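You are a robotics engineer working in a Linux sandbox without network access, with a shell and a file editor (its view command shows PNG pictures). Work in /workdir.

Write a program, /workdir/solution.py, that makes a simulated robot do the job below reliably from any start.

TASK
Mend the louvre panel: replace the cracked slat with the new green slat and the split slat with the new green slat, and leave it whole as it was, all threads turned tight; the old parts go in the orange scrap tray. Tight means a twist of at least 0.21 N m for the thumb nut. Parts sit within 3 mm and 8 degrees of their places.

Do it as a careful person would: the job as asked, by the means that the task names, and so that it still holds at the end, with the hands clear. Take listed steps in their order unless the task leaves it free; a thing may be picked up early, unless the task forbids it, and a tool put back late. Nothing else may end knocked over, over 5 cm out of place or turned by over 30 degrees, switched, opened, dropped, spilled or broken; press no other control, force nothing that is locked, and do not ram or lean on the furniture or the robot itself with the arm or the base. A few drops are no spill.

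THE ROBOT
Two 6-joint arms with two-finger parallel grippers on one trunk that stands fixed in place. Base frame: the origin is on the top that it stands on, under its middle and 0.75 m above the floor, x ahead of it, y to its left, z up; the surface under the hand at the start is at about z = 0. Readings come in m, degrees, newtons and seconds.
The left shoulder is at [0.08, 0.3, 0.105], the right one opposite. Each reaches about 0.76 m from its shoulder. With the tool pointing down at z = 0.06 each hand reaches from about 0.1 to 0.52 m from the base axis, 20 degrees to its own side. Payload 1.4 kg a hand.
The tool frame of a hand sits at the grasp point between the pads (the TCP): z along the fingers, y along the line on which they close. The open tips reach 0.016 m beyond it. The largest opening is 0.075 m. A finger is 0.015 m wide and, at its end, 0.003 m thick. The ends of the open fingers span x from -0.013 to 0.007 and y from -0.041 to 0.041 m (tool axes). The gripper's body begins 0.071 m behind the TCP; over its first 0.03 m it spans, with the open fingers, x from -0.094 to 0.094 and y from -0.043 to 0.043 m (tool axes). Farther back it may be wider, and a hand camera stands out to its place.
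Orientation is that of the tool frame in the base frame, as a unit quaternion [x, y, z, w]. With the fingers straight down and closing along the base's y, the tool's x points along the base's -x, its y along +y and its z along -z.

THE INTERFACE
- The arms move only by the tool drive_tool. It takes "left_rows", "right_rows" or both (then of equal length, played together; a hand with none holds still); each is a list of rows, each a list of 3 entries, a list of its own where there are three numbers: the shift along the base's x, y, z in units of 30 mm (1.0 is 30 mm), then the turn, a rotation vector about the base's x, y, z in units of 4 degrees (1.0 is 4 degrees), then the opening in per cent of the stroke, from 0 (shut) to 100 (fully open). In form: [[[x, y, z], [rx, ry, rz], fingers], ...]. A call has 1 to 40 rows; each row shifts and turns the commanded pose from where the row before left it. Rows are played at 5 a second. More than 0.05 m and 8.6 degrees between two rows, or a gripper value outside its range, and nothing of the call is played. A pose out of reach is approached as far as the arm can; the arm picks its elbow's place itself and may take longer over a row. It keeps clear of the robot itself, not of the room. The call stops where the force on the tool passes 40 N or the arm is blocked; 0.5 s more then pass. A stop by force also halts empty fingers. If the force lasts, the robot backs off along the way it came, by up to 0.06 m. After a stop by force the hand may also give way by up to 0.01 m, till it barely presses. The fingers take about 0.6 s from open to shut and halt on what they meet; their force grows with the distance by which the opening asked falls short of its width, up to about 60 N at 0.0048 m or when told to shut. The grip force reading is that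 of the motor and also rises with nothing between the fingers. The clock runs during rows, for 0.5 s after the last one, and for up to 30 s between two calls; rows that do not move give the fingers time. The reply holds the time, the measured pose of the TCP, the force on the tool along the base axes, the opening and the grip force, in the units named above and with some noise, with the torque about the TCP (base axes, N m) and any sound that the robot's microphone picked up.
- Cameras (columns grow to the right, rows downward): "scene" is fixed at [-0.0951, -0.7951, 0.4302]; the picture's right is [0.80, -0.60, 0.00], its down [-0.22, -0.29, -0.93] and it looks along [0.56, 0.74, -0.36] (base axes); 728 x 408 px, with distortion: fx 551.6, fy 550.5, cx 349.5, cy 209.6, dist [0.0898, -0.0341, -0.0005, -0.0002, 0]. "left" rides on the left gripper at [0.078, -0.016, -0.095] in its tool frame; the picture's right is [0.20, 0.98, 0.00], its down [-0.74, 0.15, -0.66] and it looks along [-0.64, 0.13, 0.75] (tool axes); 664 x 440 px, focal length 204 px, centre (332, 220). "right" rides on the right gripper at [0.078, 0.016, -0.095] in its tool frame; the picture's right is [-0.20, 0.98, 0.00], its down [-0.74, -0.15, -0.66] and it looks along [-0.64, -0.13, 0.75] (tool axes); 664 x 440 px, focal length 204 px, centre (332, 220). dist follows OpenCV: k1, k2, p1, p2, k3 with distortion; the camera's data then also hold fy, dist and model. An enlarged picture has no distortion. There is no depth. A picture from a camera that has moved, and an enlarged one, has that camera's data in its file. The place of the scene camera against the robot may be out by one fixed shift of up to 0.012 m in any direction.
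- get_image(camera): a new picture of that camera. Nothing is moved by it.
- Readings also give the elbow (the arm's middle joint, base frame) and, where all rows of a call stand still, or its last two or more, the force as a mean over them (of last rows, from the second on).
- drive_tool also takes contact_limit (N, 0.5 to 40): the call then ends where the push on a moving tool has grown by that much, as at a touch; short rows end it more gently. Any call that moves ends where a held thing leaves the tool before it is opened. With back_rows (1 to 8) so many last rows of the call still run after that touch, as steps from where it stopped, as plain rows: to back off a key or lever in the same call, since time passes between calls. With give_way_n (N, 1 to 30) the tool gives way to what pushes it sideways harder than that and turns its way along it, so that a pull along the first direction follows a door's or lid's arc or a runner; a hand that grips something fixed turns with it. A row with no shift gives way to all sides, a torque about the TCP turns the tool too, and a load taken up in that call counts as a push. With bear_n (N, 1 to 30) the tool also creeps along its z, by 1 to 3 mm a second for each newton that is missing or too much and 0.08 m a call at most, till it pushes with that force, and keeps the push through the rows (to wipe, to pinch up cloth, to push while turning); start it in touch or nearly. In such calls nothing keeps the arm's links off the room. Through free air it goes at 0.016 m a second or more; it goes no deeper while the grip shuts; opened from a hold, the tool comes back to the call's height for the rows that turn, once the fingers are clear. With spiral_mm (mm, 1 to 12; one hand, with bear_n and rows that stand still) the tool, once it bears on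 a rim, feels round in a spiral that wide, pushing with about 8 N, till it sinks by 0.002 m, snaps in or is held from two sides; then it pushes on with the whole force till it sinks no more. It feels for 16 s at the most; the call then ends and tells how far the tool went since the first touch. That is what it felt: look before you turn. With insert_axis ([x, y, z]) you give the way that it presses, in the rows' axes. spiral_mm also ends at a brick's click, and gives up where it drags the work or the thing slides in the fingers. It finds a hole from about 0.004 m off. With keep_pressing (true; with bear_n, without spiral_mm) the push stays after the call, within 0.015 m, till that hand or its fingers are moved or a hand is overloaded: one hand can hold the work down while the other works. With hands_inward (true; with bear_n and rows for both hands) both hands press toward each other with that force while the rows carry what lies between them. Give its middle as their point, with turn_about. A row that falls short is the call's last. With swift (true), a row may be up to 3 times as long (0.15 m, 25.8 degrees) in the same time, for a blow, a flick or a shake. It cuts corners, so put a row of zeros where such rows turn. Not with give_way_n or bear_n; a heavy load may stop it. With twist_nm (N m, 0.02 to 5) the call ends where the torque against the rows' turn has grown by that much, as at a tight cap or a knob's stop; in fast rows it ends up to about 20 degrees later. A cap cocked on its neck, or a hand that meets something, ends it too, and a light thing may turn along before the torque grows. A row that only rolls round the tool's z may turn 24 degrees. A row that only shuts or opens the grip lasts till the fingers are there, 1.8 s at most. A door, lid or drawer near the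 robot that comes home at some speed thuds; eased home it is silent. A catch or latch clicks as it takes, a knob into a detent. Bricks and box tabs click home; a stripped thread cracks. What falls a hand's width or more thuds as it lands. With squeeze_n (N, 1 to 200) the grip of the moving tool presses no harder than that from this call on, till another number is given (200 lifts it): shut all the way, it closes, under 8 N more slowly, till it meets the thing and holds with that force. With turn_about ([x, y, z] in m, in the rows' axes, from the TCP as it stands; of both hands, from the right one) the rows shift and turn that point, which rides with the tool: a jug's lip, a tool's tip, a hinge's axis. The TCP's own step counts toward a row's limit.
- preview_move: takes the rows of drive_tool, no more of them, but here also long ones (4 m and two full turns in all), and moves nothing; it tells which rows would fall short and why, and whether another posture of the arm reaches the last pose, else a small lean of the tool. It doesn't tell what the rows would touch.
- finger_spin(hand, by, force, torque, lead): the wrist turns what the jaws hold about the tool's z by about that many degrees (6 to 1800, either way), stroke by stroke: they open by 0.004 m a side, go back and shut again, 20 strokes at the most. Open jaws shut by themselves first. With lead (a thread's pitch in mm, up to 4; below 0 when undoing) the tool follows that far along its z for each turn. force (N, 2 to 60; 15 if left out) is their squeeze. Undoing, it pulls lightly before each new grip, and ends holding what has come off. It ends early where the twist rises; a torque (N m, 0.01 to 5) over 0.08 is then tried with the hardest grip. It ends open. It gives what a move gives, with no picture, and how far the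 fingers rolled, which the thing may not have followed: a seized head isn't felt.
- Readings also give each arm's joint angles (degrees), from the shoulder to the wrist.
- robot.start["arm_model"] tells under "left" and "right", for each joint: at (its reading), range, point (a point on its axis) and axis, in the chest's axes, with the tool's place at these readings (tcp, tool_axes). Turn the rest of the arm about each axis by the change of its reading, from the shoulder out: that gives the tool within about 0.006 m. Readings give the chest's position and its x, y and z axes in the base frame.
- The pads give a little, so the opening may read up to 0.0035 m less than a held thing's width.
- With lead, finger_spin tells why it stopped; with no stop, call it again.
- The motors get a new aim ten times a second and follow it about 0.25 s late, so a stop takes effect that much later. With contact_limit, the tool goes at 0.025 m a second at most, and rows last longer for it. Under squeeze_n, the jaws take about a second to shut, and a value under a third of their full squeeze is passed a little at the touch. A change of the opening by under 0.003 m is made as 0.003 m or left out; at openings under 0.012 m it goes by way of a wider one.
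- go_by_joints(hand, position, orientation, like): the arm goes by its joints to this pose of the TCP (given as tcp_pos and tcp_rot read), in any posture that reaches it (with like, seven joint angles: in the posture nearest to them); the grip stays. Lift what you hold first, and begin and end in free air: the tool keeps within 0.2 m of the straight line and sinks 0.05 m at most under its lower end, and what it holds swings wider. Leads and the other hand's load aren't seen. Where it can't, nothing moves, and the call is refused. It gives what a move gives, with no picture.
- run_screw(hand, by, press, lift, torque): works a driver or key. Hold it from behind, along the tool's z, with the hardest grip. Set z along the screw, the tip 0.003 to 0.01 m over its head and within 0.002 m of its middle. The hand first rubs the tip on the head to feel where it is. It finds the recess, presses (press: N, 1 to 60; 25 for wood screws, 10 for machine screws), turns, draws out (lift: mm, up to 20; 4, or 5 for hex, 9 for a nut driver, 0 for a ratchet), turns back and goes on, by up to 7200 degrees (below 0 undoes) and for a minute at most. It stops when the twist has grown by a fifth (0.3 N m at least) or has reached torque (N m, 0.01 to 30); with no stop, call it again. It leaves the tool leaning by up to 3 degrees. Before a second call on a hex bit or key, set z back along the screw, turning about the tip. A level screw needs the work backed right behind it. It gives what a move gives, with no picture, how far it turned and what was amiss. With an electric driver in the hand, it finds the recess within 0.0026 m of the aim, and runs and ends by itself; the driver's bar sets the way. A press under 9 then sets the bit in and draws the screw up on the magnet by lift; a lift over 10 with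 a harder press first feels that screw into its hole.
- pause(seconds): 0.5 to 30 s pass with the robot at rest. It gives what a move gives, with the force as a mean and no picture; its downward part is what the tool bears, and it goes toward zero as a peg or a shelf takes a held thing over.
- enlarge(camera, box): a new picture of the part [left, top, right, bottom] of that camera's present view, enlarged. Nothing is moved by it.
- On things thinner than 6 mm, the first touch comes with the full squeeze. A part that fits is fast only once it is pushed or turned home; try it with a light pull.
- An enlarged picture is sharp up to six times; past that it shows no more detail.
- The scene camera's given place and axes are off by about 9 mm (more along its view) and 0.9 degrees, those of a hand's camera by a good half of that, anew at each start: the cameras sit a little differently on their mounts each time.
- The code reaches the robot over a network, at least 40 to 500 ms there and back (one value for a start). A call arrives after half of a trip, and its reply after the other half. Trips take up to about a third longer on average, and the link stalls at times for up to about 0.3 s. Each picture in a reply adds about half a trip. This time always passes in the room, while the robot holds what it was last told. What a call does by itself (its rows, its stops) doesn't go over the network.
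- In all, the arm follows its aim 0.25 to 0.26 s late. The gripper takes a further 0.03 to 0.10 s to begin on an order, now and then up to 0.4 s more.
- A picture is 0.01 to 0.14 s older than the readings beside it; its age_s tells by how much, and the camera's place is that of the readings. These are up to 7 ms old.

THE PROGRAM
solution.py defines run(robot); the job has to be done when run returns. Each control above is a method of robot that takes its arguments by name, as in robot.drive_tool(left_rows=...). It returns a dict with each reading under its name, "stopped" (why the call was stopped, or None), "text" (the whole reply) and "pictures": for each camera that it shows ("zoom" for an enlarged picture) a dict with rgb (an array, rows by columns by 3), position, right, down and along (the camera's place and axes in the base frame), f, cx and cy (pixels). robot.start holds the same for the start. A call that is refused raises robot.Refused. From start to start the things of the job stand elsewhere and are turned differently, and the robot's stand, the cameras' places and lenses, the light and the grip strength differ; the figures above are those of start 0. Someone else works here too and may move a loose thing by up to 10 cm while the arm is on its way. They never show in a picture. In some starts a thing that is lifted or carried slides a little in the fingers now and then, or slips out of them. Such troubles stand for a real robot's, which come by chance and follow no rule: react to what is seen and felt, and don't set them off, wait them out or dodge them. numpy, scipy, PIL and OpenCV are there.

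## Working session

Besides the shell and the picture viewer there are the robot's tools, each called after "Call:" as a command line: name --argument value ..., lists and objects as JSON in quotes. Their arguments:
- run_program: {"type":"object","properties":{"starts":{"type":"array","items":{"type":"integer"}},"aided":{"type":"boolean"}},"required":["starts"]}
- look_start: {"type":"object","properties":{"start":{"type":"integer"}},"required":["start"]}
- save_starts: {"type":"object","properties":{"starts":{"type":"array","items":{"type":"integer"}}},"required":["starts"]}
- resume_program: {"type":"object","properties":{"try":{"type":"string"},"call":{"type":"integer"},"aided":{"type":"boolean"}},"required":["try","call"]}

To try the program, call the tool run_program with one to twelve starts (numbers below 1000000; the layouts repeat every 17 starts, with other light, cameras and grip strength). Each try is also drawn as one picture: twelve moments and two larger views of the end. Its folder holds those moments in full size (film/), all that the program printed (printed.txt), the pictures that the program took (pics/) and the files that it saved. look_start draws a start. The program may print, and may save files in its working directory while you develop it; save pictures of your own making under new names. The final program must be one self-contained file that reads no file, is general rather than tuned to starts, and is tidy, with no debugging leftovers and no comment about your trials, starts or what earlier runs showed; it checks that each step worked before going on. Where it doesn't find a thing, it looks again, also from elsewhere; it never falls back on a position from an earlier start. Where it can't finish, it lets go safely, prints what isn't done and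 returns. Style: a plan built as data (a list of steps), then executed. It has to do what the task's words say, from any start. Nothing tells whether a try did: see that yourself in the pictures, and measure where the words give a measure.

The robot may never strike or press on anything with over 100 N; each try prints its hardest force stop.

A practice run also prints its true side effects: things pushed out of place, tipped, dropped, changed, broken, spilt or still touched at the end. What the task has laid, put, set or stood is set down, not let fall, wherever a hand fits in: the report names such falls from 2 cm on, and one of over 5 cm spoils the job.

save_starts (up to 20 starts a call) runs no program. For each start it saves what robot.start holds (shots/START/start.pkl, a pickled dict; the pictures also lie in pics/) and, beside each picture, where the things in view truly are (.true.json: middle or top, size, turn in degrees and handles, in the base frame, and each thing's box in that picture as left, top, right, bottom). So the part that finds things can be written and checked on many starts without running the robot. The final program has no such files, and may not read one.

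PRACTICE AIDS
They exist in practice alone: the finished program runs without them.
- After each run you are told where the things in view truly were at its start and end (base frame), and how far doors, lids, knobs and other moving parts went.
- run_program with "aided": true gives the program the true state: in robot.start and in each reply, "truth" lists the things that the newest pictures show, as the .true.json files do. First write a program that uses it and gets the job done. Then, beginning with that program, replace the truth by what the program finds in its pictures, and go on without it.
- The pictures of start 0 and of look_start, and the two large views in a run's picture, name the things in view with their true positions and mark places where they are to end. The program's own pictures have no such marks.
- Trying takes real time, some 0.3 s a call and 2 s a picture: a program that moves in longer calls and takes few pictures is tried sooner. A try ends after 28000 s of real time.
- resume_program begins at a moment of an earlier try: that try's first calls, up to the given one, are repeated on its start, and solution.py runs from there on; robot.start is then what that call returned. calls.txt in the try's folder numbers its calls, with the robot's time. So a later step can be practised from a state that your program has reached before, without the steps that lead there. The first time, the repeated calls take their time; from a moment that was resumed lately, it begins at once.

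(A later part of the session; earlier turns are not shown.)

```bash
cd /workdir && cat src/f_job.py | sed -n 1,420p
```

```text
# ---------------------------------------------------------------- grips

# A way to hold a part: the tool's pose in the part's axes, the opening before the grip, and the width held.
Grip = namedtuple("Grip", "tool gap width")
MOST_LEAN = 38


def nut_grip(pitch=0, aside=0.0, height=0.0082):
    return Grip(BODIES["nut"].axes @ turn(x=pitch) @ flat(0, aside, 90, height) @ DOWN, 0.038, 0.0268)


def strip_grip(x=-0.012, on_edge=False):
    tool = turn(x=90) @ shift(x, 0, 0.018) if on_edge else shift(x, 0, 0.0138)
    return Grip(BODIES["strip"].axes @ tool @ DOWN, *((0.022, 0.009) if on_edge else (0.038, 0.028)))


def edge_grip(x=-0.015, height=0.0197):
    """A slat by its faces, over its upper edge."""
    return Grip(turn(x=SLAT_LEAN) @ shift(x, 0, height) @ DOWN, 0.016, 0.005)


def side_grip(x=0.0, height=0.0095, opening=0.06):
    """A slat across its width."""
    return Grip(BODIES["slat"].axes @ shift(x, 0, height) @ DOWN, opening, 0.042)


# The grips with which parts go into the frame, and those for parts that lie anyhow; the better ones first.
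GRIPS = {"nut": nut_grip(), "strip": strip_grip(), "slat": edge_grip()}
SIDE_GRIPS = [side_grip(x, height, opening) for height in (0.0095, 0.013) for opening in (0.06, 0.052) for x in (0, -0.03, 0.03)]
PASSING_GRIPS = [side_grip(0.048, height, opening) for height in (0.0095, 0.013) for opening in (0.06, 0.052)]
ANY_GRIPS = {
    "nut": [nut_grip(s * pitch, aside, height) for pitch in (0, 20, 52, 62, 75, 90, 142, 150, 160, 180) for s in both(1)
            for height, aside in ((0.0105, 0), (0.0115, 0.004), (0.0115, -0.004), (0.0138, 0.004), (0.0138, -0.007))],
    "strip": [strip_grip(x, on_edge) for x in (-0.012, 0.02, -0.04, 0.05, -0.07, 0.085, -0.1, 0.12)
              for on_edge in (False, True)],
    "slat": SIDE_GRIPS + [edge_grip(x, height) for height in (0.0197, 0.028) for x in (-0.015, 0.02, -0.045)],
}
PAD_PLANE = np.array([1, 0, 1, 0, 1, 0])

# How a part goes into its seat: its poses on the way down; the height at which it rests and the slack on that; below
# what height over it the hand feels round a catch, with what radii (mm) and yaws (degrees); and how far aside it is
# aimed in further attempts (mm). A slat goes between the rails one end after the other.
Way = namedtuple("Way", "path rests_at slack feel_below feel aside")
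SLAT_PATH = [shift(x * MM, 0, z * MM) @ turn(y=-tip) for x, z, tip in ((1.5, 32, 4), (1.5, 26.5, 4), (-1.5, 20, 4), (-1.5, 17, 0))]
WAYS = {
    "nut": Way([shift(z=0.014)], 6 * MM, 2.5 * MM, 0.02, [(2, 0), (3, 0), (3.5, 0), (4.5, 0)], (0, 1.2)),
    "strip": Way([shift(z=0.024)], 0, 2.5 * MM, 0.03, [(1.5, 2), (2, 3), (2.5, 4), (3, 4)], (0.7, 0)),
    "slat": Way(SLAT_PATH, 0, 6 * MM, 0.018, [(1.5, 0.5), (2.5, 1), (3.5, 1.5), (3.5, 2)], (1, 0)),
}


# ---------------------------------------------------------------- the job

LEFT_REACH = -0.04
TURNING_HEIGHT, NUT_CLEARANCE = 0.0225, 0.008
PITCH, THREAD, HALF_TURNS = MM, 6 * MM, 13
LOOSEN, TIGHTEN = (-45, 135), (135, -45)
HOLD_DOWN = np.array([0, 0, -9 / STIFFNESS, 0, 0, 0])
TIGHT = 0.37


class Job:
    """The steps of the plan. Each can be begun again after take_stock, and goes on from what it finds."""

    def __init__(self, robot):
        self.right, self.left = Arm(robot, "right"), Arm(robot, "left")
        self.right.partner, self.left.partner = self.left, self.right
        self.room = Room(self.right, self.left)
        self.damaged, self.missed = [], []
        self.spots = {}
        self.half_turns_on = dict.fromkeys((NEAR, FAR), HALF_TURNS)

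    @property
    def frame(self):
        return self.room.pose[FRAME]

    def hover(self, place, within=3 * MM):
        """Take the right hand to a pose that is given in the frame's axes, and see the frame from there."""
        arm, room = self.right, self.room
        for _ in range(4):
            before = self.frame
            arm.travel(level(before) @ place, within)
            if room.sight(FRAME, [arm.look()]):
                return
            self.spots.clear()
            try:
                room.find(arm, FRAME, before[:2, 3], LOOKS["frame"])
            finally:
                room.pose.setdefault(FRAME, before)
        raise Failed("the frame does not stay in sight")

    # getting ready

    def first_sight(self, arm, stance, around):
        """Find the frame with an arm whose wrist may be off by some degrees; return the view, if it is there."""
        arm.errors, arm.base = np.zeros(12), np.eye(4)
        arm.travel(stance, within=0.02)
        view, found = arm.look(), []
        for wrist in ((0, 0), (4, 0), (-4, 0), (0, 4), (0, -4), (4, 4), (4, -4), (-4, 4), (-4, -4)):
            arm.errors[3:5] = np.radians(wrist)
            found += [(share, inv(view.camera) @ pose)
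                      for share, pose in self.room.candidates(view, FRAME, LOOKS["frame"], around, 0.2, count=1)]
        arm.errors = np.zeros(12)
        share, seen = max(found, key=lambda entry: entry[0], default=(0, None))
        return (view, seen) if share > LIKELY else None

    def calibrate_mount(self, arm, places):
        for place in places:
            arm.travel(place @ shift(z=0.07) @ DOWN, within=0.02)
            if arm.calibrate_mount():
                return
        raise Failed(f"the {arm.side} fingertips are not to be seen")

    def calibrate_joints(self, arm, first, viewpoints):
        """Look at the frame from several sides; return its pose as this arm sees it, if the views agree."""
        sightings = [first]
        frame, misfit = arm.calibrate_joints(sightings)
        for x, y, z, yaw, roll in viewpoints:
            arm.travel(frame @ flat(x, y, yaw, z) @ turn(x=roll) @ DOWN, within=0.02)
            view = arm.look()
            pose, share = fit([view], self.room.solids(FRAME), frame, (10, 10, 10, 3, 3, 3), reaches=(10, 5, 3, 1.5))
            if share > LIKELY:
                sightings.append((view, inv(view.camera) @ pose))
                frame, misfit = arm.calibrate_joints(sightings)
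        print("DEV", len(sightings), misfit, np.degrees(arm.errors).round(2), fmt6(gap(arm.given_mount, arm.mount)))
        return frame if len(sightings) > len(viewpoints) / 2 + 1 and misfit < 2 else None

    def calibrate_right(self):
        arm = self.right
        viewpoints = [(-0.09, -0.02, 0.11, -20, 0), (-0.08, 0, 0.11, 90, 0), (0.07, 0, 0.10, 80, 0), (0.07, 0, 0.10, 0, 0),
                      (0, 0.10, 0.12, 0, 35), (0, -0.06, 0.12, 0, 35), (-0.04, 0.08, 0.14, 0, 0)]
        bare_places = [flat(-0.02, 0.175, 90), flat(-0.04, -0.225), flat(-0.02, -0.26, 90), flat(-0.04, 0.23)]
        for x, y in ((0.26, -0.17), (0.22, -0.24), (0.29, -0.10), (0.26, -0.33), (0.26, 0.0)):
            first = self.first_sight(arm, flat(x, y, 0, LOOKOUT) @ DOWN, (x + 0.08, y))
            if first:
                frame = arm.calibrate_joints([first])[0]
                self.calibrate_mount(arm, [frame @ place for place in bare_places])
                frame = self.calibrate_joints(arm, first, viewpoints)
                if frame is not None:
                    self.room.pose[FRAME] = frame
                    return
        raise Failed("the right arm does not get a clear sight of the frame")

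    def calibrate_left(self):
        """The left arm is also made to agree with the right one on where the frame is."""
        arm, frame = self.left, level(self.frame)
        self.calibrate_mount(arm, [flat(x, y) for x, y in ((0.27, 0.36), (0.16, 0.06), (0.38, 0.02), (0.2, 0.45))])
        viewpoints = [(-0.1, 0.15, 0.11, -30, 0), (-0.04, 0.05, 0.13, 0, -30), (-0.12, 0.2, 0.12, -55, 0),
                      (-0.02, 0.2, 0.12, 0, -35), (-0.1, 0.15, 0.12, 30, 0)]
        for x, y in ((-0.1, 0.14), (-0.06, 0.1), (-0.12, 0.18)):
            first = self.first_sight(arm, frame @ flat(x, y, -10, 0.17) @ DOWN, frame[:2, 3])
            seen = self.calibrate_joints(arm, first, viewpoints) if first else None
            if seen is not None:
                if distance(seen, frame) > 0.03:
                    self.hover(flat(-0.05, 0.03, 0, 0.14) @ DOWN, within=0.01)
                arm.base = level(self.frame) @ inv(seen)
                return
        raise Failed("the left arm does not get a clear sight of the frame")

    def find_damage(self):
        """Cracks show as lines that are not green on a slat's upper face."""
        x, z = np.mgrid[-0.06:0.06:0.002, -0.012:0.0141:0.001]
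        face = apply(turn(x=SLAT_LEAN), np.dstack([x, np.full_like(x, 0.0032), z]))
        for y in (0.09, 0.03, 0.14):
            self.hover(flat(-0.05, y, 0, 0.14) @ DOWN, within=0.01)
            cracked = []
            for i in range(len(SLAT_Y)):
                colours, seen = self.right.plain_view.colours(apply(self.frame @ SEATS["slat", i], face), self.room.scenery())
                cracked.append(np.mean(greenness(colours[seen]) < 0) if seen.sum() > 50 else 0.0)
            order = np.argsort(cracked)[::-1]
            print("DEV", np.round(cracked, 3))
            if cracked[order[1]] > 0.02 + 3 * cracked[order[2]]:
                self.damaged = [("slat", int(i)) for i in sorted(order[:2], reverse=True)]
                return
        raise Failed("the two damaged slats cannot be told from the others")

    def find_supplies(self):
        self.room.find_tray()
        self.room.find_rest((0.3, 0.2))

    # taking hold

    def choose_grip(self, arm, part, grips):
        """The first grip that suits a loose part as it lies, and the index of the part's same pose that it is meant for."""
        pose = settled(part[0], self.room.pose[part])
        poses = same_poses(part[0], raised(pose, max(0, -apply(pose, corners(SOLIDS[part[0]]))[:, 2].min())))
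        obstacles = self.room.scenery(part)
        for slack in (MM, 4 * MM):
            for grip in grips:
                for index, pose in enumerate(poses):
                    tool = pose @ grip.tool
                    misses = sum(distance(tool, other) < 4 * MM for other in self.missed)
                    if lean(tool) < 56 and misses < 2 and arm.has_room(tool, grip.gap, obstacles, slack):
                        return grip, index
        return None

    def close_on(self, arm, part, pose, grip):
        """Shut the fingers on a part at a pose; the pads centre and square it."""
        off = to_twist(inv(arm.tool) @ pose @ grip.tool)
        arm.set_fingers(0)
        print("DEV gripped", fmt6(off), arm.opening)
        if abs(arm.opening - grip.width) > 3 * MM:
            self.missed.append(pose @ grip.tool)
            raise Failed(f"the fingers did not get hold of a {part[0]}")
        arm.held, arm.grip, arm.in_hand = part, grip, from_twist(off * PAD_PLANE) @ inv(grip.tool)
        self.missed.clear()
        self.room.last_found = None
        self.room.pose.pop(part, None)
        self.room.seated.discard(part)

    def reach_in(self, arm, goal):
        """Go the last way to a grip along the fingers."""
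        arm.move(goal @ shift(z=-0.025), within=2 * MM)
        if arm.creep(goal, goal[:3, 2], step=5 * MM):
            arm.ease(goal[:3, 2])

    def lift(self, arm, height):
        if arm.pull(height * UP):
            raise Failed(f"a {arm.held[0]} is stuck")

    def pick_up(self, arm, part, grips):
        """See a loose part from two places and pick it up; if it is not there, find it and hold nothing."""
        room, kind = self.room, part[0]
        choice = self.choose_grip(arm, part, grips)
        if not choice:
            room.astray[part] = room.pose.pop(part)
            raise Failed(f"a {kind} lies where the fingers cannot get at it")
        grip, index = choice

        def pose():
            return same_poses(kind, settled(kind, room.pose[part]))[index]

        def view():
            plain = arm.look()
            return arm.zoom(apply(room.pose[part], corners(SOLIDS[kind])), margin=16) if kind == "nut" else plain

        arm.set_fingers(grip.gap)
        tool = pose() @ grip.tool
        beside = max((tool @ shift(0, y, -0.062) for y in both(0.04)), key=lambda T: T[2, 3] + 0.01 * arm.reaches(T))
        arm.travel(beside, within=0.008)
        views = [view()]
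        arm.move(tool @ shift(z=-0.05), within=3 * MM)
        if not room.sight(part, views + [view()], FAINT if part == room.last_found else LIKELY):
            return self.look_for(part)
        if distance(tool, pose() @ grip.tool) > 0.008 and not self.choose_grip(arm, part, [grip]):
            return
        arm.move(pose() @ grip.tool @ shift(z=-0.03), within=2 * MM)
        room.sight(part, views + [view()], LIKELY)
        goal = pose() @ grip.tool
        if grip.width == SIDE_GRIPS[0].width and goal[2, 3] < 0.025:
            self.reach_in(arm, raised(goal, 0.003))
            arm.creep(raised(goal, -0.006), -UP, step=1.5 * MM)
            arm.ease(-UP)
        else:
            self.reach_in(arm, goal)
        self.close_on(arm, part, pose(), grip)
        if arm.partner.held:
            self.let_go(arm.partner, 0.05)
            arm.partner.go_home()
        self.lift(arm, 0.02 if kind == "nut" else 0.04)

    def look_for(self, part):
        room = self.room
        if self.left.held:
            raise Failed("a slat is not to be seen in the left hand")
        on_rest = part in NEW_SLATS and distance(room.pose[part], room.pose[REST] @ SLOTS[NEW_SLATS.index(part)]) < 0.02
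        if on_rest and not room.sight(REST, [room.survey(self.left, *room.pose[REST][:2, 3])]):
            return room.find_rest(room.pose[REST][:2, 3])
        room.astray[part] = room.pose.pop(part)
        room.locate(part)

    def take_out(self, part):
        """Take a strip or a slat out of the frame."""
        arm, grip = self.right, GRIPS[part[0]]
        place = SEATS[part] @ grip.tool
        arm.set_fingers(grip.gap)
        self.hover(place @ shift(z=-0.05))
        arm.move(self.frame @ place @ shift(z=-0.028), within=2 * MM)
        self.room.sight(FRAME, [arm.look()])
        self.reach_in(arm, self.frame @ place)
        self.close_on(arm, part, self.frame @ SEATS[part], grip)
        self.lift(arm, 0.04)

    def fetch(self, part):
        """Get a part into the right hand with the grip that it goes into the frame with."""
        arm, kind = self.right, part[0]
        for _ in range(9):
            if part in self.room.seated:
                self.unscrew(part) if kind == "nut" else self.take_out(part)
            elif self.choose_grip(arm, part, [GRIPS[kind]]):
                self.pick_up(arm, part, [GRIPS[kind]])
            elif kind == "slat":
                self.hold_out(part)
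            else:
                self.shift_fallen(part)
            if arm.held:
                return
        raise Failed(f"a {kind} cannot be got hold of")

    def hold_out(self, slat):
        """A slat that lies flat is held out by the left hand, leaning as it does in the frame."""
        arm, meeting = self.left, self.spot_for(slat) @ shift(z=0.075)
        if not arm.held:
            self.fetch_left(slat, PASSING_GRIPS)
        arm.travel(meeting @ inv(arm.in_hand))
        self.room.pose[slat] = arm.tool @ arm.in_hand

    def fetch_left(self, slat, grips):
        """Get a slat into the left hand; the right one lays it down for that where needed."""
        for _ in range(6):
            if slat in self.room.seated:
                self.take_out(slat)
                self.put_away(self.right)
            elif self.room.pose[slat][1, 3] > LEFT_REACH and self.choose_grip(self.left, slat, grips):
                self.pick_up(self.left, slat, grips)
            else:
                self.shift_fallen(slat)
            if self.left.held:
                return
        raise Failed("the left hand cannot get hold of a slat")

    def shift_fallen(self, part):
        """Pick a part up as it lies, and lay it down better."""
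        grips = ANY_GRIPS[part[0]]
        arm = self.right if part[0] != "slat" or self.choose_grip(self.right, part, grips) else self.left
        turning = part[0] == "nut" and tilt(self.room.pose[part]) > 60
        spot = self.turning_spot(part) if turning else self.spot_for(part)
        self.pick_up(arm, part, grips)
        if arm.held:
            self.lay_down(arm, spot @ LOOKS[part[0]].pose)
            self.look_for(part)

    def inspect_hold(self, arm, over_frame=False):
        """See in close pictures how the held part lies in the fingers; over the frame, only a small change is believed."""
        kind, plain = arm.held[0], arm.look()
        in_hand = from_twist(to_twist(arm.in_hand @ arm.grip.tool) * PAD_PLANE) @ inv(arm.grip.tool)
        window = [(-0.105, 0, 0), (-0.02, 0, 0)] if kind == "slat" else corners(SOLIDS["nut"][:1])
        views = [arm.zoom(apply(arm.tool @ in_hand, window))] + [plain] * (kind != "nut")
        tool, solids, others = views[0].tool, moved(SOLIDS[kind], in_hand), self.room.scenery(arm.held)
        pose, share = fit(views, solids, tool, (3, 0.3, 5, 0.1, 0.3 if kind == "nut" else 1.5, 0.3), others)
        if share < SURE and (kind == "nut" or not over_frame):
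            sought = seek(views, solids, LOOKS[kind].tell, [tool], (7, 0.3, 5, 0.1, 5, 0.3), others)
            pose, share = max((pose, share), (sought[0], sought[1] - 0.1), key=lambda found: found[1])
        print("DEV in hand", fmt(arm.in_hand @ arm.grip.tool), "->", fmt(inv(tool) @ pose @ in_hand @ arm.grip.tool), "%.2f" % share)
        if share > (SURE if over_frame and kind != "nut" else LIKELY):
            arm.in_hand = inv(tool) @ pose @ in_hand

    # letting go

    def let_go(self, arm, back):
        """Open the fingers and draw them back along their length."""
        arm.held = None
        arm.set_fingers(min(arm.grip.gap, arm.grip.width + 0.011))
        arm.pull(-back * arm.tool[:3, 2])

    def lay_down(self, arm, pose):
        """Lower the held part until it touches, as near to a pose as the hand can lean, and let it tip the rest."""
        part, axes = arm.held, BODIES[arm.held[0]].axes
        points = corners(SOLIDS[part[0]])
        rolled = [pose @ axes @ turn(x=roll) @ inv(axes) for roll in sorted(range(-180, 180, 2), key=abs)]
        held = min(rolled, key=lambda T: max(lean(T @ inv(arm.in_hand)), MOST_LEAN + 3 * (part[0] == "slat")))
        foot = points[apply(held, points)[:, 2].argmin()]
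        if held is not rolled[0]:
            held = shift(*(apply(pose, foot) - apply(held, foot))) @ held
            held = raised(held, apply(pose, points)[:, 2].min() - apply(held, foot)[2])
        goal = held @ inv(arm.in_hand)
        arm.travel(raised(goal, 0.014), within=3 * MM)
        arm.creep(raised(goal, -0.012), -UP, step=3 * MM)
        print("DEV set down", fmt6(gap(goal, arm.tool)), arm.force, arm.torque)
        arm.ease(-UP)
        self.room.pose[part] = shift(*(arm.tool - goal)[:2, 3]) @ pose
        self.let_go(arm, 0.04)

    def find_spot(self, footprint, wish, room, usable, count=30, yaws=(0,)):
        self.left.go_home()
        for dy in (0, -0.08, 0.08):
            self.room.survey(self.right, wish[0, 3] - 0.05, wish[1, 3] + dy)
            for spot in islice(self.room.free_spots(footprint, wish, room), count):
                for yaw in yaws:
                    if usable(spot @ turn(z=yaw)):
                        print("DEV spot", fmt(spot @ turn(z=yaw)))
                        return spot @ turn(z=yaw)
        raise Failed("there is no free place on the table")

    def spot_for(self, part):
        """A bare place where the right hand can lay a part; all slats share one that the left hand reaches too."""
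        kind, side = part
        key = kind if kind == "slat" else part
        if key not in self.spots:
            frame, tool = level(self.frame), GRIPS[kind].tool
            if kind == "slat":
                footprint, wish, room, tool = (0.09, 0.036), frame @ shift(-0.02, 0.2), 0.03, shift(0, 0.008, 0.0185) @ tool
                wish[1, 3] = max(wish[1, 3], 0.02)
            elif kind == "strip":
                footprint, wish, room = FOOTPRINTS[kind], flat(0.27, -0.42 + 0.035 * side), 0.02
            else:
                wish = frame @ shift(-0.155, 0.04) if side == NEAR else flat(0.46, -0.39, heading(frame))
                footprint, room = (0.02, 0.02), 0.025
            self.spots[key] = self.find_spot(footprint, wish, room, lambda spot: (kind != "slat" or spot[1, 3] > LEFT_REACH + 0.015)
                                             and self.right.reaches(spot @ tool) and self.right.reaches(raised(spot @ tool, 0.06)))
        return self.spots[key]

    def turning_spot(self, nut):
        """A bare place where the hand can lean to both sides, to turn a nut over by way of its rim."""
        def usable(spot):
            tools = [spot @ shift(z=0.014) @ turn(x=roll) @ flat(0, 0, 90, 0.012) @ DOWN for roll in both(MOST_LEAN)]
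            return all(self.right.has_room(tool, GRIPS["nut"].gap, obstacles, 0) for tool in tools)

        if ("turning", nut) not in self.spots:
            obstacles = self.room.scenery(nut)
            self.spots["turning", nut] = self.find_spot((0.02, 0.02), flat(0.18, 0.02), 0.01, usable, 300, (-90, -75, -105, 0, 20, -30))
        return self.spots["turning", nut]

    def put_away(self, arm):
        """Lay the held part on its spot on the table."""
        part = arm.held
        pose = self.spot_for(part) @ LOOKS[part[0]].pose
        if arm.grip is GRIPS[part[0]] and part[0] != "slat":
```

```bash
cd /workdir && cat src/f_job.py | sed -n 420,720p
```

```text
        if arm.grip is GRIPS[part[0]] and part[0] != "slat":
            if part[0] == "nut":
                self.carry_nut([self.nut_corner(part[1], pose), pose @ turn(z=90)])
            else:
                self.swing_strip()
            arm.travel(raised(pose @ arm.grip.tool, 0.02))
            self.inspect_hold(arm)
        self.lay_down(arm, pose)

    def put_in(self, seat, bias=shift()):
        """Get the held part into its seat and let it go there."""
        arm, part, way = self.right, self.right.held, WAYS[seat[0]]
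        for side in (0, -1, 1, 0):
            height = self.lower_into(seat, bias @ shift(*np.multiply(way.aside, side * MM)))
            if height < way.slack:
                arm.ease(-UP)
                self.let_go(arm, 0.04)
                return self.confirm_seat(part, seat)
            self.lift(arm, way.path[0][2, 3] + 0.01 - way.rests_at - height)
        raise Failed(f"a {seat[0]} does not go into its seat")

    def lower_into(self, seat, bias):
        """Lower the held part until it rests, feeling round where it catches; return how high over its seat that is."""
        arm, way = self.right, WAYS[seat[0]]

        def tool(place):
            return SEATS[seat] @ place @ bias @ inv(arm.in_hand)

        def height():
            print("DEV seat", fmt(inv(self.frame @ SEATS[seat]) @ arm.tool @ arm.in_hand), arm.force, arm.torque)
            return (inv(self.frame @ SEATS[seat]) @ arm.tool @ arm.in_hand)[2, 3] - way.rests_at

        if seat[0] == "slat":
            arm.travel(level(self.frame) @ shift(-0.03, 0.19, 0.08) @ inv(arm.in_hand), within=0.02)
            self.inspect_hold(arm)
        self.hover(tool(raised(way.path[0], 0.012)))
        self.inspect_hold(arm, over_frame=True)
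        arm.move(self.frame @ tool(raised(way.path[0], 0.008)), within=2 * MM)
        self.room.sight(FRAME, [arm.look()])
        for place in way.path:
            if arm.creep(self.frame @ tool(place), -UP):
                break
        bottom = self.frame @ tool(shift(z=way.rests_at - 0.006))
        arm.creep(bottom, -UP)
        for radius, yaw in way.feel:
            if not 2 * MM < height() < way.feel_below:
                break
            arm.wiggle(radius * MM, yaw)
            if arm.force[2] < 4:
                arm.creep(bottom, -UP, steer=False)
        return height()

    def confirm_seat(self, part, seat):
        """See that a part sits in its seat; where one view leaves a doubt, look from elsewhere."""
        arm, room, kind = self.right, self.room, part[0]
        for aside in (0, 0.02):
            if kind == "slat":
                room.pose.pop(part, None)
                room.seated.add(seat)
                self.hover(flat(0.065 - aside, SLAT_Y[seat[1]] + 0.02 + aside, 0, 0.1) @ DOWN, within=0.01)
                room.seated.remove(seat)
            else:
                arm.move(raised(arm.tool, aside))
                room.sight(FRAME, [arm.look()])
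            room.pose[part] = raised(self.frame @ SEATS[seat], WAYS[kind].rests_at)
            view = arm.plain_view if kind == "strip" else arm.zoom(apply(room.pose[part], corners(SOLIDS[kind])))
            pose, share = fit([view], SOLIDS[kind], room.pose[part], (2, 2, 1, 1, 0.5, 1), room.scenery(part))
            print("DEV confirm", part, fmt(inv(room.pose[part]) @ pose), "%.2f" % share)
            if share > (SURE if kind == "slat" else FAINT) and room.sits_in(seat, pose):
                room.pose[part] = pose
                return room.note_if_seated(part)
        self.look_for(part)
        if seat not in room.seated:
            raise Failed(f"a {kind} does not sit in its seat")

    # after trouble

    def back_off(self):
        """Note what has slipped, and draw empty hands out of wherever they are."""
        for arm in (self.right, self.left):
            self.room.pose.pop(arm.held or arm.lost, None)
            if arm.lost:
                self.room.astray[arm.lost], arm.lost = arm.tool @ arm.in_hand, None
            if not arm.held and arm.tool[2, 3] < CLEAR + 0.015:
                if arm.fingers == 0:
                    arm.set_fingers(arm.opening + 0.011)
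                arm.pull(-0.04 * arm.tool[:3, 2])

    def take_stock(self):
        """Get back to empty hands and known places."""
        self.back_off()
        self.spots.clear()
        for arm in (self.right, self.left):
            if arm.held:
                self.put_away(arm)
        for part in list(self.room.astray):
            self.room.arm_for(self.room.astray[part]).set_fingers(STROKE)
            self.room.locate(part)

    def give_up(self):
        """Set down whatever is held, let go, and take the hands away."""
        for arm in (self.right, self.left):
            for action in (self.put_away, self.lower_and_open):
                with suppress(Failed, arm.robot.Refused):
                    if arm.held:
                        action(arm)
        with suppress(Failed, self.right.robot.Refused):
            self.back_off()
            self.clear_hands()

    def lower_and_open(self, arm):
        arm.creep(at_height(arm.tool, 0), -UP, step=5 * MM, steer=False)
        arm.ease(-UP)
        self.let_go(arm, 0.04)

    # nuts

    def over_stud(self, side, height, yaw):
        return self.frame @ SEATS["nut", side] @ flat(0, 0, yaw, TURNING_HEIGHT + height) @ DOWN

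    def nut_height(self, side):
        return max(THREAD - self.half_turns_on[side] * PITCH / 2, 0)

    def follow_frame(self, side):
        """The frame creeps while a nut is turned; tell whether it is still there, flat on the table."""
        screen = cylinder(side * STUD_X, 0, 0.016, (STRIP_TOP, 0.06), HAND).moved(self.frame)
        pose, share = fit([self.right.look()], self.room.solids(FRAME), level(self.frame), (5, 5, 3, 1, 1, 3),
                          [screen] + self.room.loads())
        if share > FAINT:
            self.room.pose[FRAME] = pose
        return share > FAINT / 3 and (pose @ SEATS["nut", side])[2, 3] < STRIP_TOP + 0.005

    def stroke_rows(self, side, height, yaws, home, count):
        """Go to the nut; return the rows that turn it, drawing the frame back toward home."""
        arm = self.right
        if not self.follow_frame(side):
            raise Failed("the frame has moved from under the hand")
        arm.move(self.over_stud(side, height, yaws[0]), within=1.5 * MM, pace=5 * MM)
        draw = (home - self.frame @ SEATS["nut", side])[:2, 3]
        draw = np.r_[draw * min(1, 2 * MM / (np.linalg.norm(draw) + 1e-9)), PITCH * (yaws[1] - yaws[0]) / 360]
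        path = [shift(*(u * draw)) @ self.over_stud(side, height, yaws[0] + u * (yaws[1] - yaws[0]))
                for u in np.linspace(0, 1, count + 1)]
        return arm.rows_through(path, 0)

    def turn_back(self, side, height, yaw):
        """Open the fingers and turn them round the nut."""
        arm = self.right
        path = [self.over_stud(side, height, a) for a in np.linspace(self.hand_yaw(), yaw, 9)]
        if arm.drive([arm.row(), *arm.rows_through(path, arm.fingers), arm.row()], swift=True)["stopped"]:
            raise Failed("the hand was stopped beside a nut")

    def hand_yaw(self):
        return (heading(inv(self.frame) @ self.right.tool @ inv(DOWN)) + 135) % 360 - 135

    def nut_corner(self, side, spot):
        """Nuts go along their strip and never across the louvres, where a fall would lose them."""
        y = np.clip((inv(self.frame) @ spot)[1, 3], -0.18, 0.18)
        return level(self.frame) @ flat(side * STUD_X, y, 90)

    def carry_nut(self, places):
        """Take the held nut over some places in turn, just higher than the studs."""
        arm = self.right
        self.inspect_hold(arm)
        height = STUD_TOP + NUT_CLEARANCE + arm.in_hand[2, 3]
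        for goal in [arm.tool] + [place @ DOWN for place in places]:
            arm.move(at_height(goal, height), within=0.005, pace=0.015)

    def unscrew(self, nut):
        """Turn a nut off its stud and lift it. The frame is held down through the nut while that is still tight."""
        arm, side, grip = self.right, nut[1], GRIPS["nut"]
        arm.set_fingers(grip.gap)
        self.hover(SEATS[nut] @ flat(0, 0, LOOSEN[0], 0.048) @ DOWN)
        home, shut = self.frame @ SEATS[nut], arm.row(fingers=0)
        while self.half_turns_on[side] > 0:
            height = self.nut_height(side)
            rows = self.stroke_rows(side, height, LOOSEN, home, 10)
            if self.half_turns_on[side] >= HALF_TURNS:
                rows = [arm.row(HOLD_DOWN, 0), shut, *rows, arm.row(-HOLD_DOWN, 0)]
            arm.drive([shut, *rows, shut], swift=True, **({"twist_nm": 0.15} if self.half_turns_on[side] <= 3 else {}))
            self.half_turns_on[side] -= 1
            self.turn_back(side, self.nut_height(side), LOOSEN[0] if self.half_turns_on[side] else 90)
        self.follow_frame(side)
        arm.move(self.over_stud(side, THREAD, 90), pace=5 * MM)
        loose = raised(self.frame @ SEATS[nut], THREAD)
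        arm.move(loose @ grip.tool, within=MM, pace=5 * MM)
        self.close_on(arm, nut, loose, grip)
        arm.move(raised(arm.tool, 0.013), pace=4 * MM)
        if not self.follow_frame(side):
            arm.move(loose @ grip.tool, pace=3 * MM)
            self.let_go(arm, 0.03)
            self.room.seated.add(nut)
            self.half_turns_on[side] = 3
            raise Failed("a nut is not yet off its thread")

    def put_on_nut(self, side):
        arm, nut = self.right, ("nut", side)
        if nut not in self.room.seated:
            self.fetch(nut)
            self.carry_nut([self.nut_corner(side, arm.tool), self.nut_corner(side, self.frame)])
            self.put_in(nut)

    def twist_home(self, side, height):
        """Turn the gripped nut on in small steps, holding the frame down through it; tell whether it has got tight."""
        arm, twists = self.right, [0, 0]
        arm.drive([arm.row(HOLD_DOWN, 0), arm.row(fingers=0)])
        while np.mean(twists[-2:]) < TIGHT and len(twists) < 30:
            yaw = self.hand_yaw()
            if yaw < TIGHTEN[1] - 5 or (len(twists) > 6 and np.mean(twists[-3:]) < 0.08):
                break
            arm.drive(arm.rows_through([self.over_stud(side, height, a) for a in (yaw, yaw - 2)], 0) + [arm.row(fingers=0)] * 3)
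            print("DEV tighten %.1f" % self.hand_yaw(), arm.force, arm.torque, DEV["truth"] and arm.look() and truth("frame") or [], truth("nut"))
            twists.append(arm.torque[2])
        arm.drive([arm.row(-HOLD_DOWN, 0), arm.row(fingers=0)])
        return np.mean(twists[-2:]) >= TIGHT

    def tighten_nut(self, side):
        arm, nut = self.right, ("nut", side)
        arm.set_fingers(GRIPS["nut"].gap)
        self.hover(SEATS[nut] @ flat(0, 0, TIGHTEN[0], 0.055) @ DOWN)
        home, shut = self.frame @ SEATS[nut], arm.row(fingers=0)
        for _ in range(HALF_TURNS + 9):
            height = self.nut_height(side)
            stopped = arm.drive([shut, *self.stroke_rows(side, height, TIGHTEN, home, 30), shut], twist_nm=0.12)["stopped"]
            self.half_turns_on[side] += 1
            print("DEV stroke", self.half_turns_on[side], "%.1f" % self.hand_yaw(), arm.torque, truth("nut"))
            if stopped and self.twist_home(side, height):
                arm.set_fingers(GRIPS["nut"].gap)
                arm.pull(0.04 * UP)
                return
            self.turn_back(side, height, TIGHTEN[0])
        raise Failed("a nut does not get tight")

    # strips and slats

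    def take_off(self, part):
        """Take a nut or a strip off the frame and lay it on the table."""
        spot, room = self.spot_for(part), self.room
        if part in room.seated or distance(room.pose[part], spot, lever=0) > 0.03:
            self.fetch(part)
            self.put_away(self.right)

    def swing_strip(self):
        """A strip is turned a quarter round between the frame and its spot, where it has room to swing."""
        self.right.travel(flat(0.3, -0.27, 45, CLEAR) @ DOWN, within=0.02)

    def put_on_strip(self, side):
        strip = ("strip", side)
        if strip not in self.room.seated:
            self.fetch(strip)
            self.inspect_hold(self.right)
            self.swing_strip()
            self.put_in(strip, shift(y=-side * 0.4 * MM))

    def in_tray(self, slat):
        if slat not in self.room.pose:
            return False
        ends = apply(inv(level(self.room.pose[TRAY])) @ self.room.pose[slat], [(x, 0, 0) for x in both(0.08)])
        return (np.abs(ends) < (*FOOTPRINTS["tray"], 0.03)).all()

    def scrap_slat(self, k):
        """The right hand takes a damaged slat out and lays it down; the left one lays it in the tray."""
        arm, room, slat = self.left, self.room, self.damaged[k]
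        if slat in room.seated:
            self.spots.pop("slat", None)
            self.spot_for(slat)
        if not self.in_tray(slat) or self.choose_grip(arm, slat, ANY_GRIPS["slat"]):
            self.fetch_left(slat, ANY_GRIPS["slat"])
            room.find_tray()
            self.lay_down(arm, level(room.pose[TRAY]) @ shift(0, 0.03 - 0.06 * k, TRAY_FLOOR) @ LOOKS["slat"].pose)
            if not room.sight(slat, [arm.look()]):
                self.look_for(slat)
            if not self.in_tray(slat):
                raise Failed("an old slat is not in the tray")
        room.pose["slat", f"old {k}"] = room.pose.pop(slat)

    def put_in_slat(self, k):
        if self.damaged[k] not in self.room.seated:
            self.fetch(NEW_SLATS[k])
            self.put_in(self.damaged[k])

    def check_slats(self):
        """All slats have to sit in their notches before the strips go on."""
        for seat in [("slat", i) for i in range(len(SLAT_Y))]:
            if seat in self.room.seated:
                self.confirm_seat(seat, seat)
            else:
                self.fetch(seat)
                self.put_in(seat)

    def clear_hands(self):
        self.right.go_home()
        self.left.go_home()
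```

```bash
cd /workdir && cat src/d_arm.py
```

```text
# ---------------------------------------------------------------- an arm

JOINTS = [0, 1, 3, 4, 5, 6]
STROKE = 0.075
STILL = np.zeros(6)
CLEAR = 0.095
STIFFNESS = 2500
HOMES = {"right": flat(0.25, -0.40, 0, 0.16) @ DOWN, "left": flat(0.24, 0.42, 0, 0.16) @ DOWN}
TIP_MARK = (0.0060, 0.0016, 0.0145)


class Arm:
    """One arm. Poses given to it and by it are true ones: its calibration corrects the readings."""

    def __init__(self, robot, side):
        self.robot, self.side = robot, side
        start = robot.start
        model, chest = start["arm_model"][side], np.array(start["chest position"])
        self.model_joints = np.radians(model["at"])[JOINTS]
        self.limits = np.radians(model["range"])[JOINTS]
        self.pivots = np.array(model["point"])[JOINTS] + chest
        self.axes = np.array(model["axis"])[JOINTS]
        self.model_tool = shift(*(np.array(model["tcp"]) + chest))
        self.model_tool[:3, :3] = Rotation.from_matrix(np.transpose(model["tool_axes"])).as_matrix()
        self.note(start)
        self.given_mount = self.mount = inv(self.read) @ camera_pose(start["pictures"][side])
        self.errors, self.base = np.zeros(12), np.eye(4)
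        self.fingers = 100.0
        self.partner = self.held = self.in_hand = self.grip = self.lost = None

    def note(self, reply):
        side = self.side
        self.read = shift(*reply[side + "_tcp_pos"])
        self.read[:3, :3] = Rotation.from_quat(reply[side + "_tcp_rot"]).as_matrix()
        self.joints = np.radians(reply[side + "_joint angles"])[JOINTS]
        self.opening = reply[side + "_opening"]
        self.force, self.torque = np.array(reply[side + "_ft_force"]), np.array(reply[side + "_torque"])
        return reply

    # kinematics

    def forward(self, joints):
        """The tool's pose and the Jacobian at these joint angles."""
        T, pivots, axes = np.eye(4), [], []
        turns = Rotation.from_rotvec(self.axes * (joints - self.model_joints)[:, None]).as_matrix()
        for pivot, axis, R in zip(self.pivots, self.axes, turns):
            pivots.append(apply(T, pivot))
            axes.append(T[:3, :3] @ axis)
            T = T @ np.r_[np.c_[R, pivot - R @ pivot], [[0, 0, 0, 1]]]
        T = T @ self.model_tool
        return T, np.c_[np.cross(axes, T[:3, 3] - pivots), axes].T

    def solve(self, goal):
        """Joint angles that come nearest to a pose, position first, and the pose that they give."""
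        joints, scale = self.joints.copy(), np.repeat([1, 0.05], 3)
        low, high = self.limits.T + np.radians([[1], [-1]])
        T, J = self.forward(joints)
        joints[-1] = (joints[-1] + gap(T, goal)[3:] @ J[3:, -1] + np.pi) % (2 * np.pi) - np.pi
        joints = np.clip(joints, low, high)
        for _ in range(60):
            T, J = self.forward(joints)
            miss, J = gap(T, goal) * scale, J * scale[:, None]
            pull = J.T @ miss
            J = J * ~((joints <= low) & (pull < 0) | (joints >= high) & (pull > 0))
            step = np.linalg.solve(J.T @ J + 1e-5 * np.eye(6), J.T @ miss)
            if np.abs(step).max() < 2e-4:
                break
            joints = np.clip(joints + step * min(1, 0.3 / np.abs(step).max()), low, high)
        return joints, T

    def correction(self, joints):
        """The motion from the read pose to the true one: each joint has an offset and a slope."""
        true_joints = joints + self.errors[:6] + self.errors[6:] * (joints - self.model_joints)
        return self.base @ self.forward(true_joints)[0] @ inv(self.forward(joints)[0])

    def true_pose(self, read, joints):
        return self.correction(joints) @ read

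    def read_pose(self, true):
        """What the readings will be at a true pose."""
        read = true
        for _ in range(2):
            read = inv(self.correction(self.solve(read)[0])) @ true
        return read

    def aim(self, true):
        """The readings to aim at for a true pose, or for the nearest one in reach."""
        read = self.read_pose(true)
        nearest = self.solve(read)[1]
        return read if distance(read, nearest) < 0.5 * MM else nearest

    @property
    def tool(self):
        return self.true_pose(self.read, self.joints)

    def reaches(self, goal):
        read = self.read_pose(goal)
        return distance(read, self.solve(read)[1]) < 2 * MM

    def has_room(self, goal, opening, obstacles, slack):
        """Whether the hand can get to a pose along its fingers."""
        path = [goal, goal @ shift(z=-0.01), goal @ shift(z=-0.03)]
        points = np.vstack([apply(pose, hand_points(opening)) for pose in path])
        stand = cylinder(*self.pivots[0, :2], 0.07, (0, 0.2))
        return overlap(points, obstacles + [stand]) < slack and self.reaches(path[0]) and self.reaches(path[-1])

    # motion

    def row(self, step=STILL, fingers=None):
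        fingers = self.fingers if fingers is None else fingers
        return [list(step[:3] / 0.03), list(np.degrees(step[3:]) / 4), fingers]

    def drive(self, rows, **options):
        reply = self.note(self.robot.drive_tool(**{self.side + "_rows": rows}, **options))
        if self.held and abs(self.opening - self.grip.width) > 3 * MM:
            self.lost, self.held = self.held, None
            raise Failed(f"a {self.lost[0]} slipped out of the fingers")
        return reply

    def head_for(self, read_goal, pace, gain=1.0, **options):
        step = gap(self.read, read_goal) * gain
        n = max(np.linalg.norm(step[:3]) / pace, np.linalg.norm(step[3:]) / np.radians(8), 1)
        n = min(int(np.ceil(n)), 39)
        return self.drive([self.row(step / n)] * n + [self.row()], **options)

    def move(self, goal, within=5 * MM, pace=0.025):
        """Go straight to a pose through free air and settle there."""
        read_goal = self.aim(goal)
        for attempt in range(3 if within > MM else 5):
            reply = self.head_for(read_goal, pace, 1.0 if attempt < 2 else 0.6)
            push = np.linalg.norm(self.force)
            if push > 15:
                self.drive([self.row(np.r_[self.force / STIFFNESS + self.force / push * 5 * MM, 0, 0, 0])])
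            if push > 15 or reply["stopped"]:
                raise Failed(f"the {self.side} arm met something on its way")
            if distance(self.read, read_goal) < within:
                break

    def travel(self, goal, within=5 * MM):
        """Go up, across and down to a pose, with the other arm out of the way unless that holds something."""
        if goal is not HOMES[self.side] and not self.partner.held:
            self.partner.go_home()
        height = max(CLEAR, min(self.tool[2, 3], goal[2, 3]))
        if distance(at_height(self.tool, 0), at_height(goal, 0)) > 0.012:
            if self.tool[2, 3] < height - 0.01:
                self.move(at_height(self.tool, height), within=0.02)
            if goal[2, 3] < height - 0.01:
                self.move(at_height(goal, height), within=0.02)
        self.move(goal, within)

    def go_home(self):
        if distance(self.tool, HOMES[self.side]) > 0.04:
            self.travel(HOMES[self.side], within=0.02)

    def pull(self, way, limit=9.0):
        """Shift the tool by a vector; tell whether something holds it back."""
        return bool(self.head_for(self.aim(shift(*way) @ self.tool), 4 * MM, contact_limit=limit)["stopped"])

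    def creep(self, goal, way, step=2.5 * MM, steer=True):
        """Go in short steps along a direction up to a pose; stop and tell where something resists."""
        for _ in range(40):
            left = (goal - self.tool)[:3, 3] @ way
            if left < 0.5 * MM:
                break
            if steer:
                ahead = shift(*(-way * max(left - step, 0))) @ goal
            else:
                ahead = shift(*(way * min(left, step))) @ self.tool
            self.head_for(self.aim(ahead), 4 * MM)
            if -self.force @ way > 3 or np.linalg.norm(self.torque) > 0.13:
                return True
        return False

    def ease(self, way):
        """Take back most of the push after a touch."""
        self.drive([self.row(np.r_[way * min(self.force @ way + 1, 0) / STIFFNESS, 0, 0, 0])])

    def wiggle(self, radius, yaw):
        """Feel round in widening circles, rocking about the upright."""
        a = np.linspace(0, 4 * np.pi, 21)
        reach = np.sin(np.pi * np.linspace(0, 1, 21) ** 1.5) ** 0.7
        path = np.c_[radius * np.cos(a), radius * np.sin(a), np.zeros((21, 3)), np.radians(yaw) * np.sin(1.5 * a)] * reach[:, None]
        self.drive([self.row(step) for step in np.diff(path, axis=0)] + [self.row()])

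    def set_fingers(self, opening, **options):
        self.fingers = float(np.clip(100 * opening / STROKE, 0, 100))
        self.drive([self.row()] * 2, **options)

    def rows_through(self, poses, fingers):
        reads = [self.read_pose(pose) for pose in poses]
        return [self.row(gap(a, b), fingers) for a, b in zip(reads, reads[1:])]

    # seeing

    def look(self):
        view = View(self.robot.get_image(camera=self.side)["pictures"][self.side], self)
        self.read, self.plain_view = view.read, view
        return view

    def zoom(self, points, margin=12):
        """An enlarged picture of these points in the room."""
        plain = self.plain_view
        pixels = plain.pixels(apply(inv(self.tool @ self.mount), points))
        low, high = pixels.min(0) - margin, pixels.max(0) + margin
        half = plain.size / 2 * np.clip(((high - low) / plain.size).max(), 1 / 6, 1)
        middle = np.clip((low + high) / 2, half, plain.size - half)
        window = [int(round(v)) for v in (*(middle - half), *(middle + half))]
        return View(self.robot.enlarge(camera=self.side, box=window)["pictures"]["zoom"], self)

    def tip_marks(self, opening):
        x, y, z = TIP_MARK
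        return np.array([(x, s * (opening / 2 + y), z) for s in both(1)])

    def find_tips(self, view):
        """Pixels of the two fingertips against the bare table."""
        marks = apply(inv(self.mount), self.tip_marks(view.opening))
        image = view.image
        warmth = image[..., 0] - image[..., 2]
        tips = []
        for pixel, scale in zip(view.pixels(marks), view.f / marks[:, 2]):
            half = int(0.014 * scale)
            u, v = np.maximum(pixel.astype(int) - half, 0)
            window = warmth[v:v + 2 * half, u:u + 2 * half]
            table, finger = np.median(window[:4]), np.percentile(window, 2)
            dark = window < (table + finger) / 2
            labels = cv2.connectedComponents(np.uint8(dark))[1]
            rim = labels[-1][labels[-1] > 0]
            if table - finger < 25 or not len(rim):
                return None
            rows, columns = np.nonzero(labels == np.bincount(rim).argmax())
            top = rows < rows.min() + 1.4 * MM * scale
            tips.append((u + columns[top].mean() + 0.5, v + rows[top].mean() + 0.5))
        return np.array(tips)

    def calibrate_mount(self):
        """Find where the camera sits on the hand from the fingertips at two openings."""
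        self.look()
        sightings = []
        for opening in (0.03, STROKE):
            self.set_fingers(opening)
            view = self.zoom(apply(self.tool, self.tip_marks(STROKE)), margin=30)
            tips = self.find_tips(view)
            if tips is None:
                return False
            sightings.append((view, tips))

        def mount(x):
            return shift(*x[:3]) @ self.given_mount @ from_twist(np.r_[0, 0, 0, x[3:]])

        def misses(x):
            seen = [view.pixels(apply(inv(mount(x)), self.tip_marks(view.opening))) - tips for view, tips in sightings]
            return np.r_[np.ravel(seen), x[:3] / 0.006, x[3:] / np.radians(0.3)]

        result = least_squares(misses, np.zeros(6), x_scale=0.01)
        if np.abs(result.fun[:8]).max() > 2.0:
            return False
        self.mount = mount(result.x)
        return True

    def calibrate_joints(self, sightings):
        """Find the joint errors from [(view, pose of one still, level thing in that view's camera)]."""
        first = sightings[0][0].camera @ sightings[0][1]
        spread = np.radians(np.repeat([2.5, 0.5], 6))

        def misses(x):
            self.errors = x[3:]
            thing = flat(x[0], x[1], np.degrees(x[2]))
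            out = [gap(view.tool, thing @ inv(seen) @ inv(self.mount)) for view, seen in sightings]
            return np.r_[np.ravel(out / np.repeat([0.8 * MM, np.radians(0.2)], 3)), x[3:] / spread]

        start = np.r_[first[:2, 3], np.radians(heading(first)), self.errors]
        result = least_squares(misses, start, x_scale=0.01, loss="soft_l1", f_scale=1.5)
        misfit = np.sqrt(np.mean(misses(result.x) ** 2))
        return flat(*result.x[:2], np.degrees(result.x[2])), misfit
```

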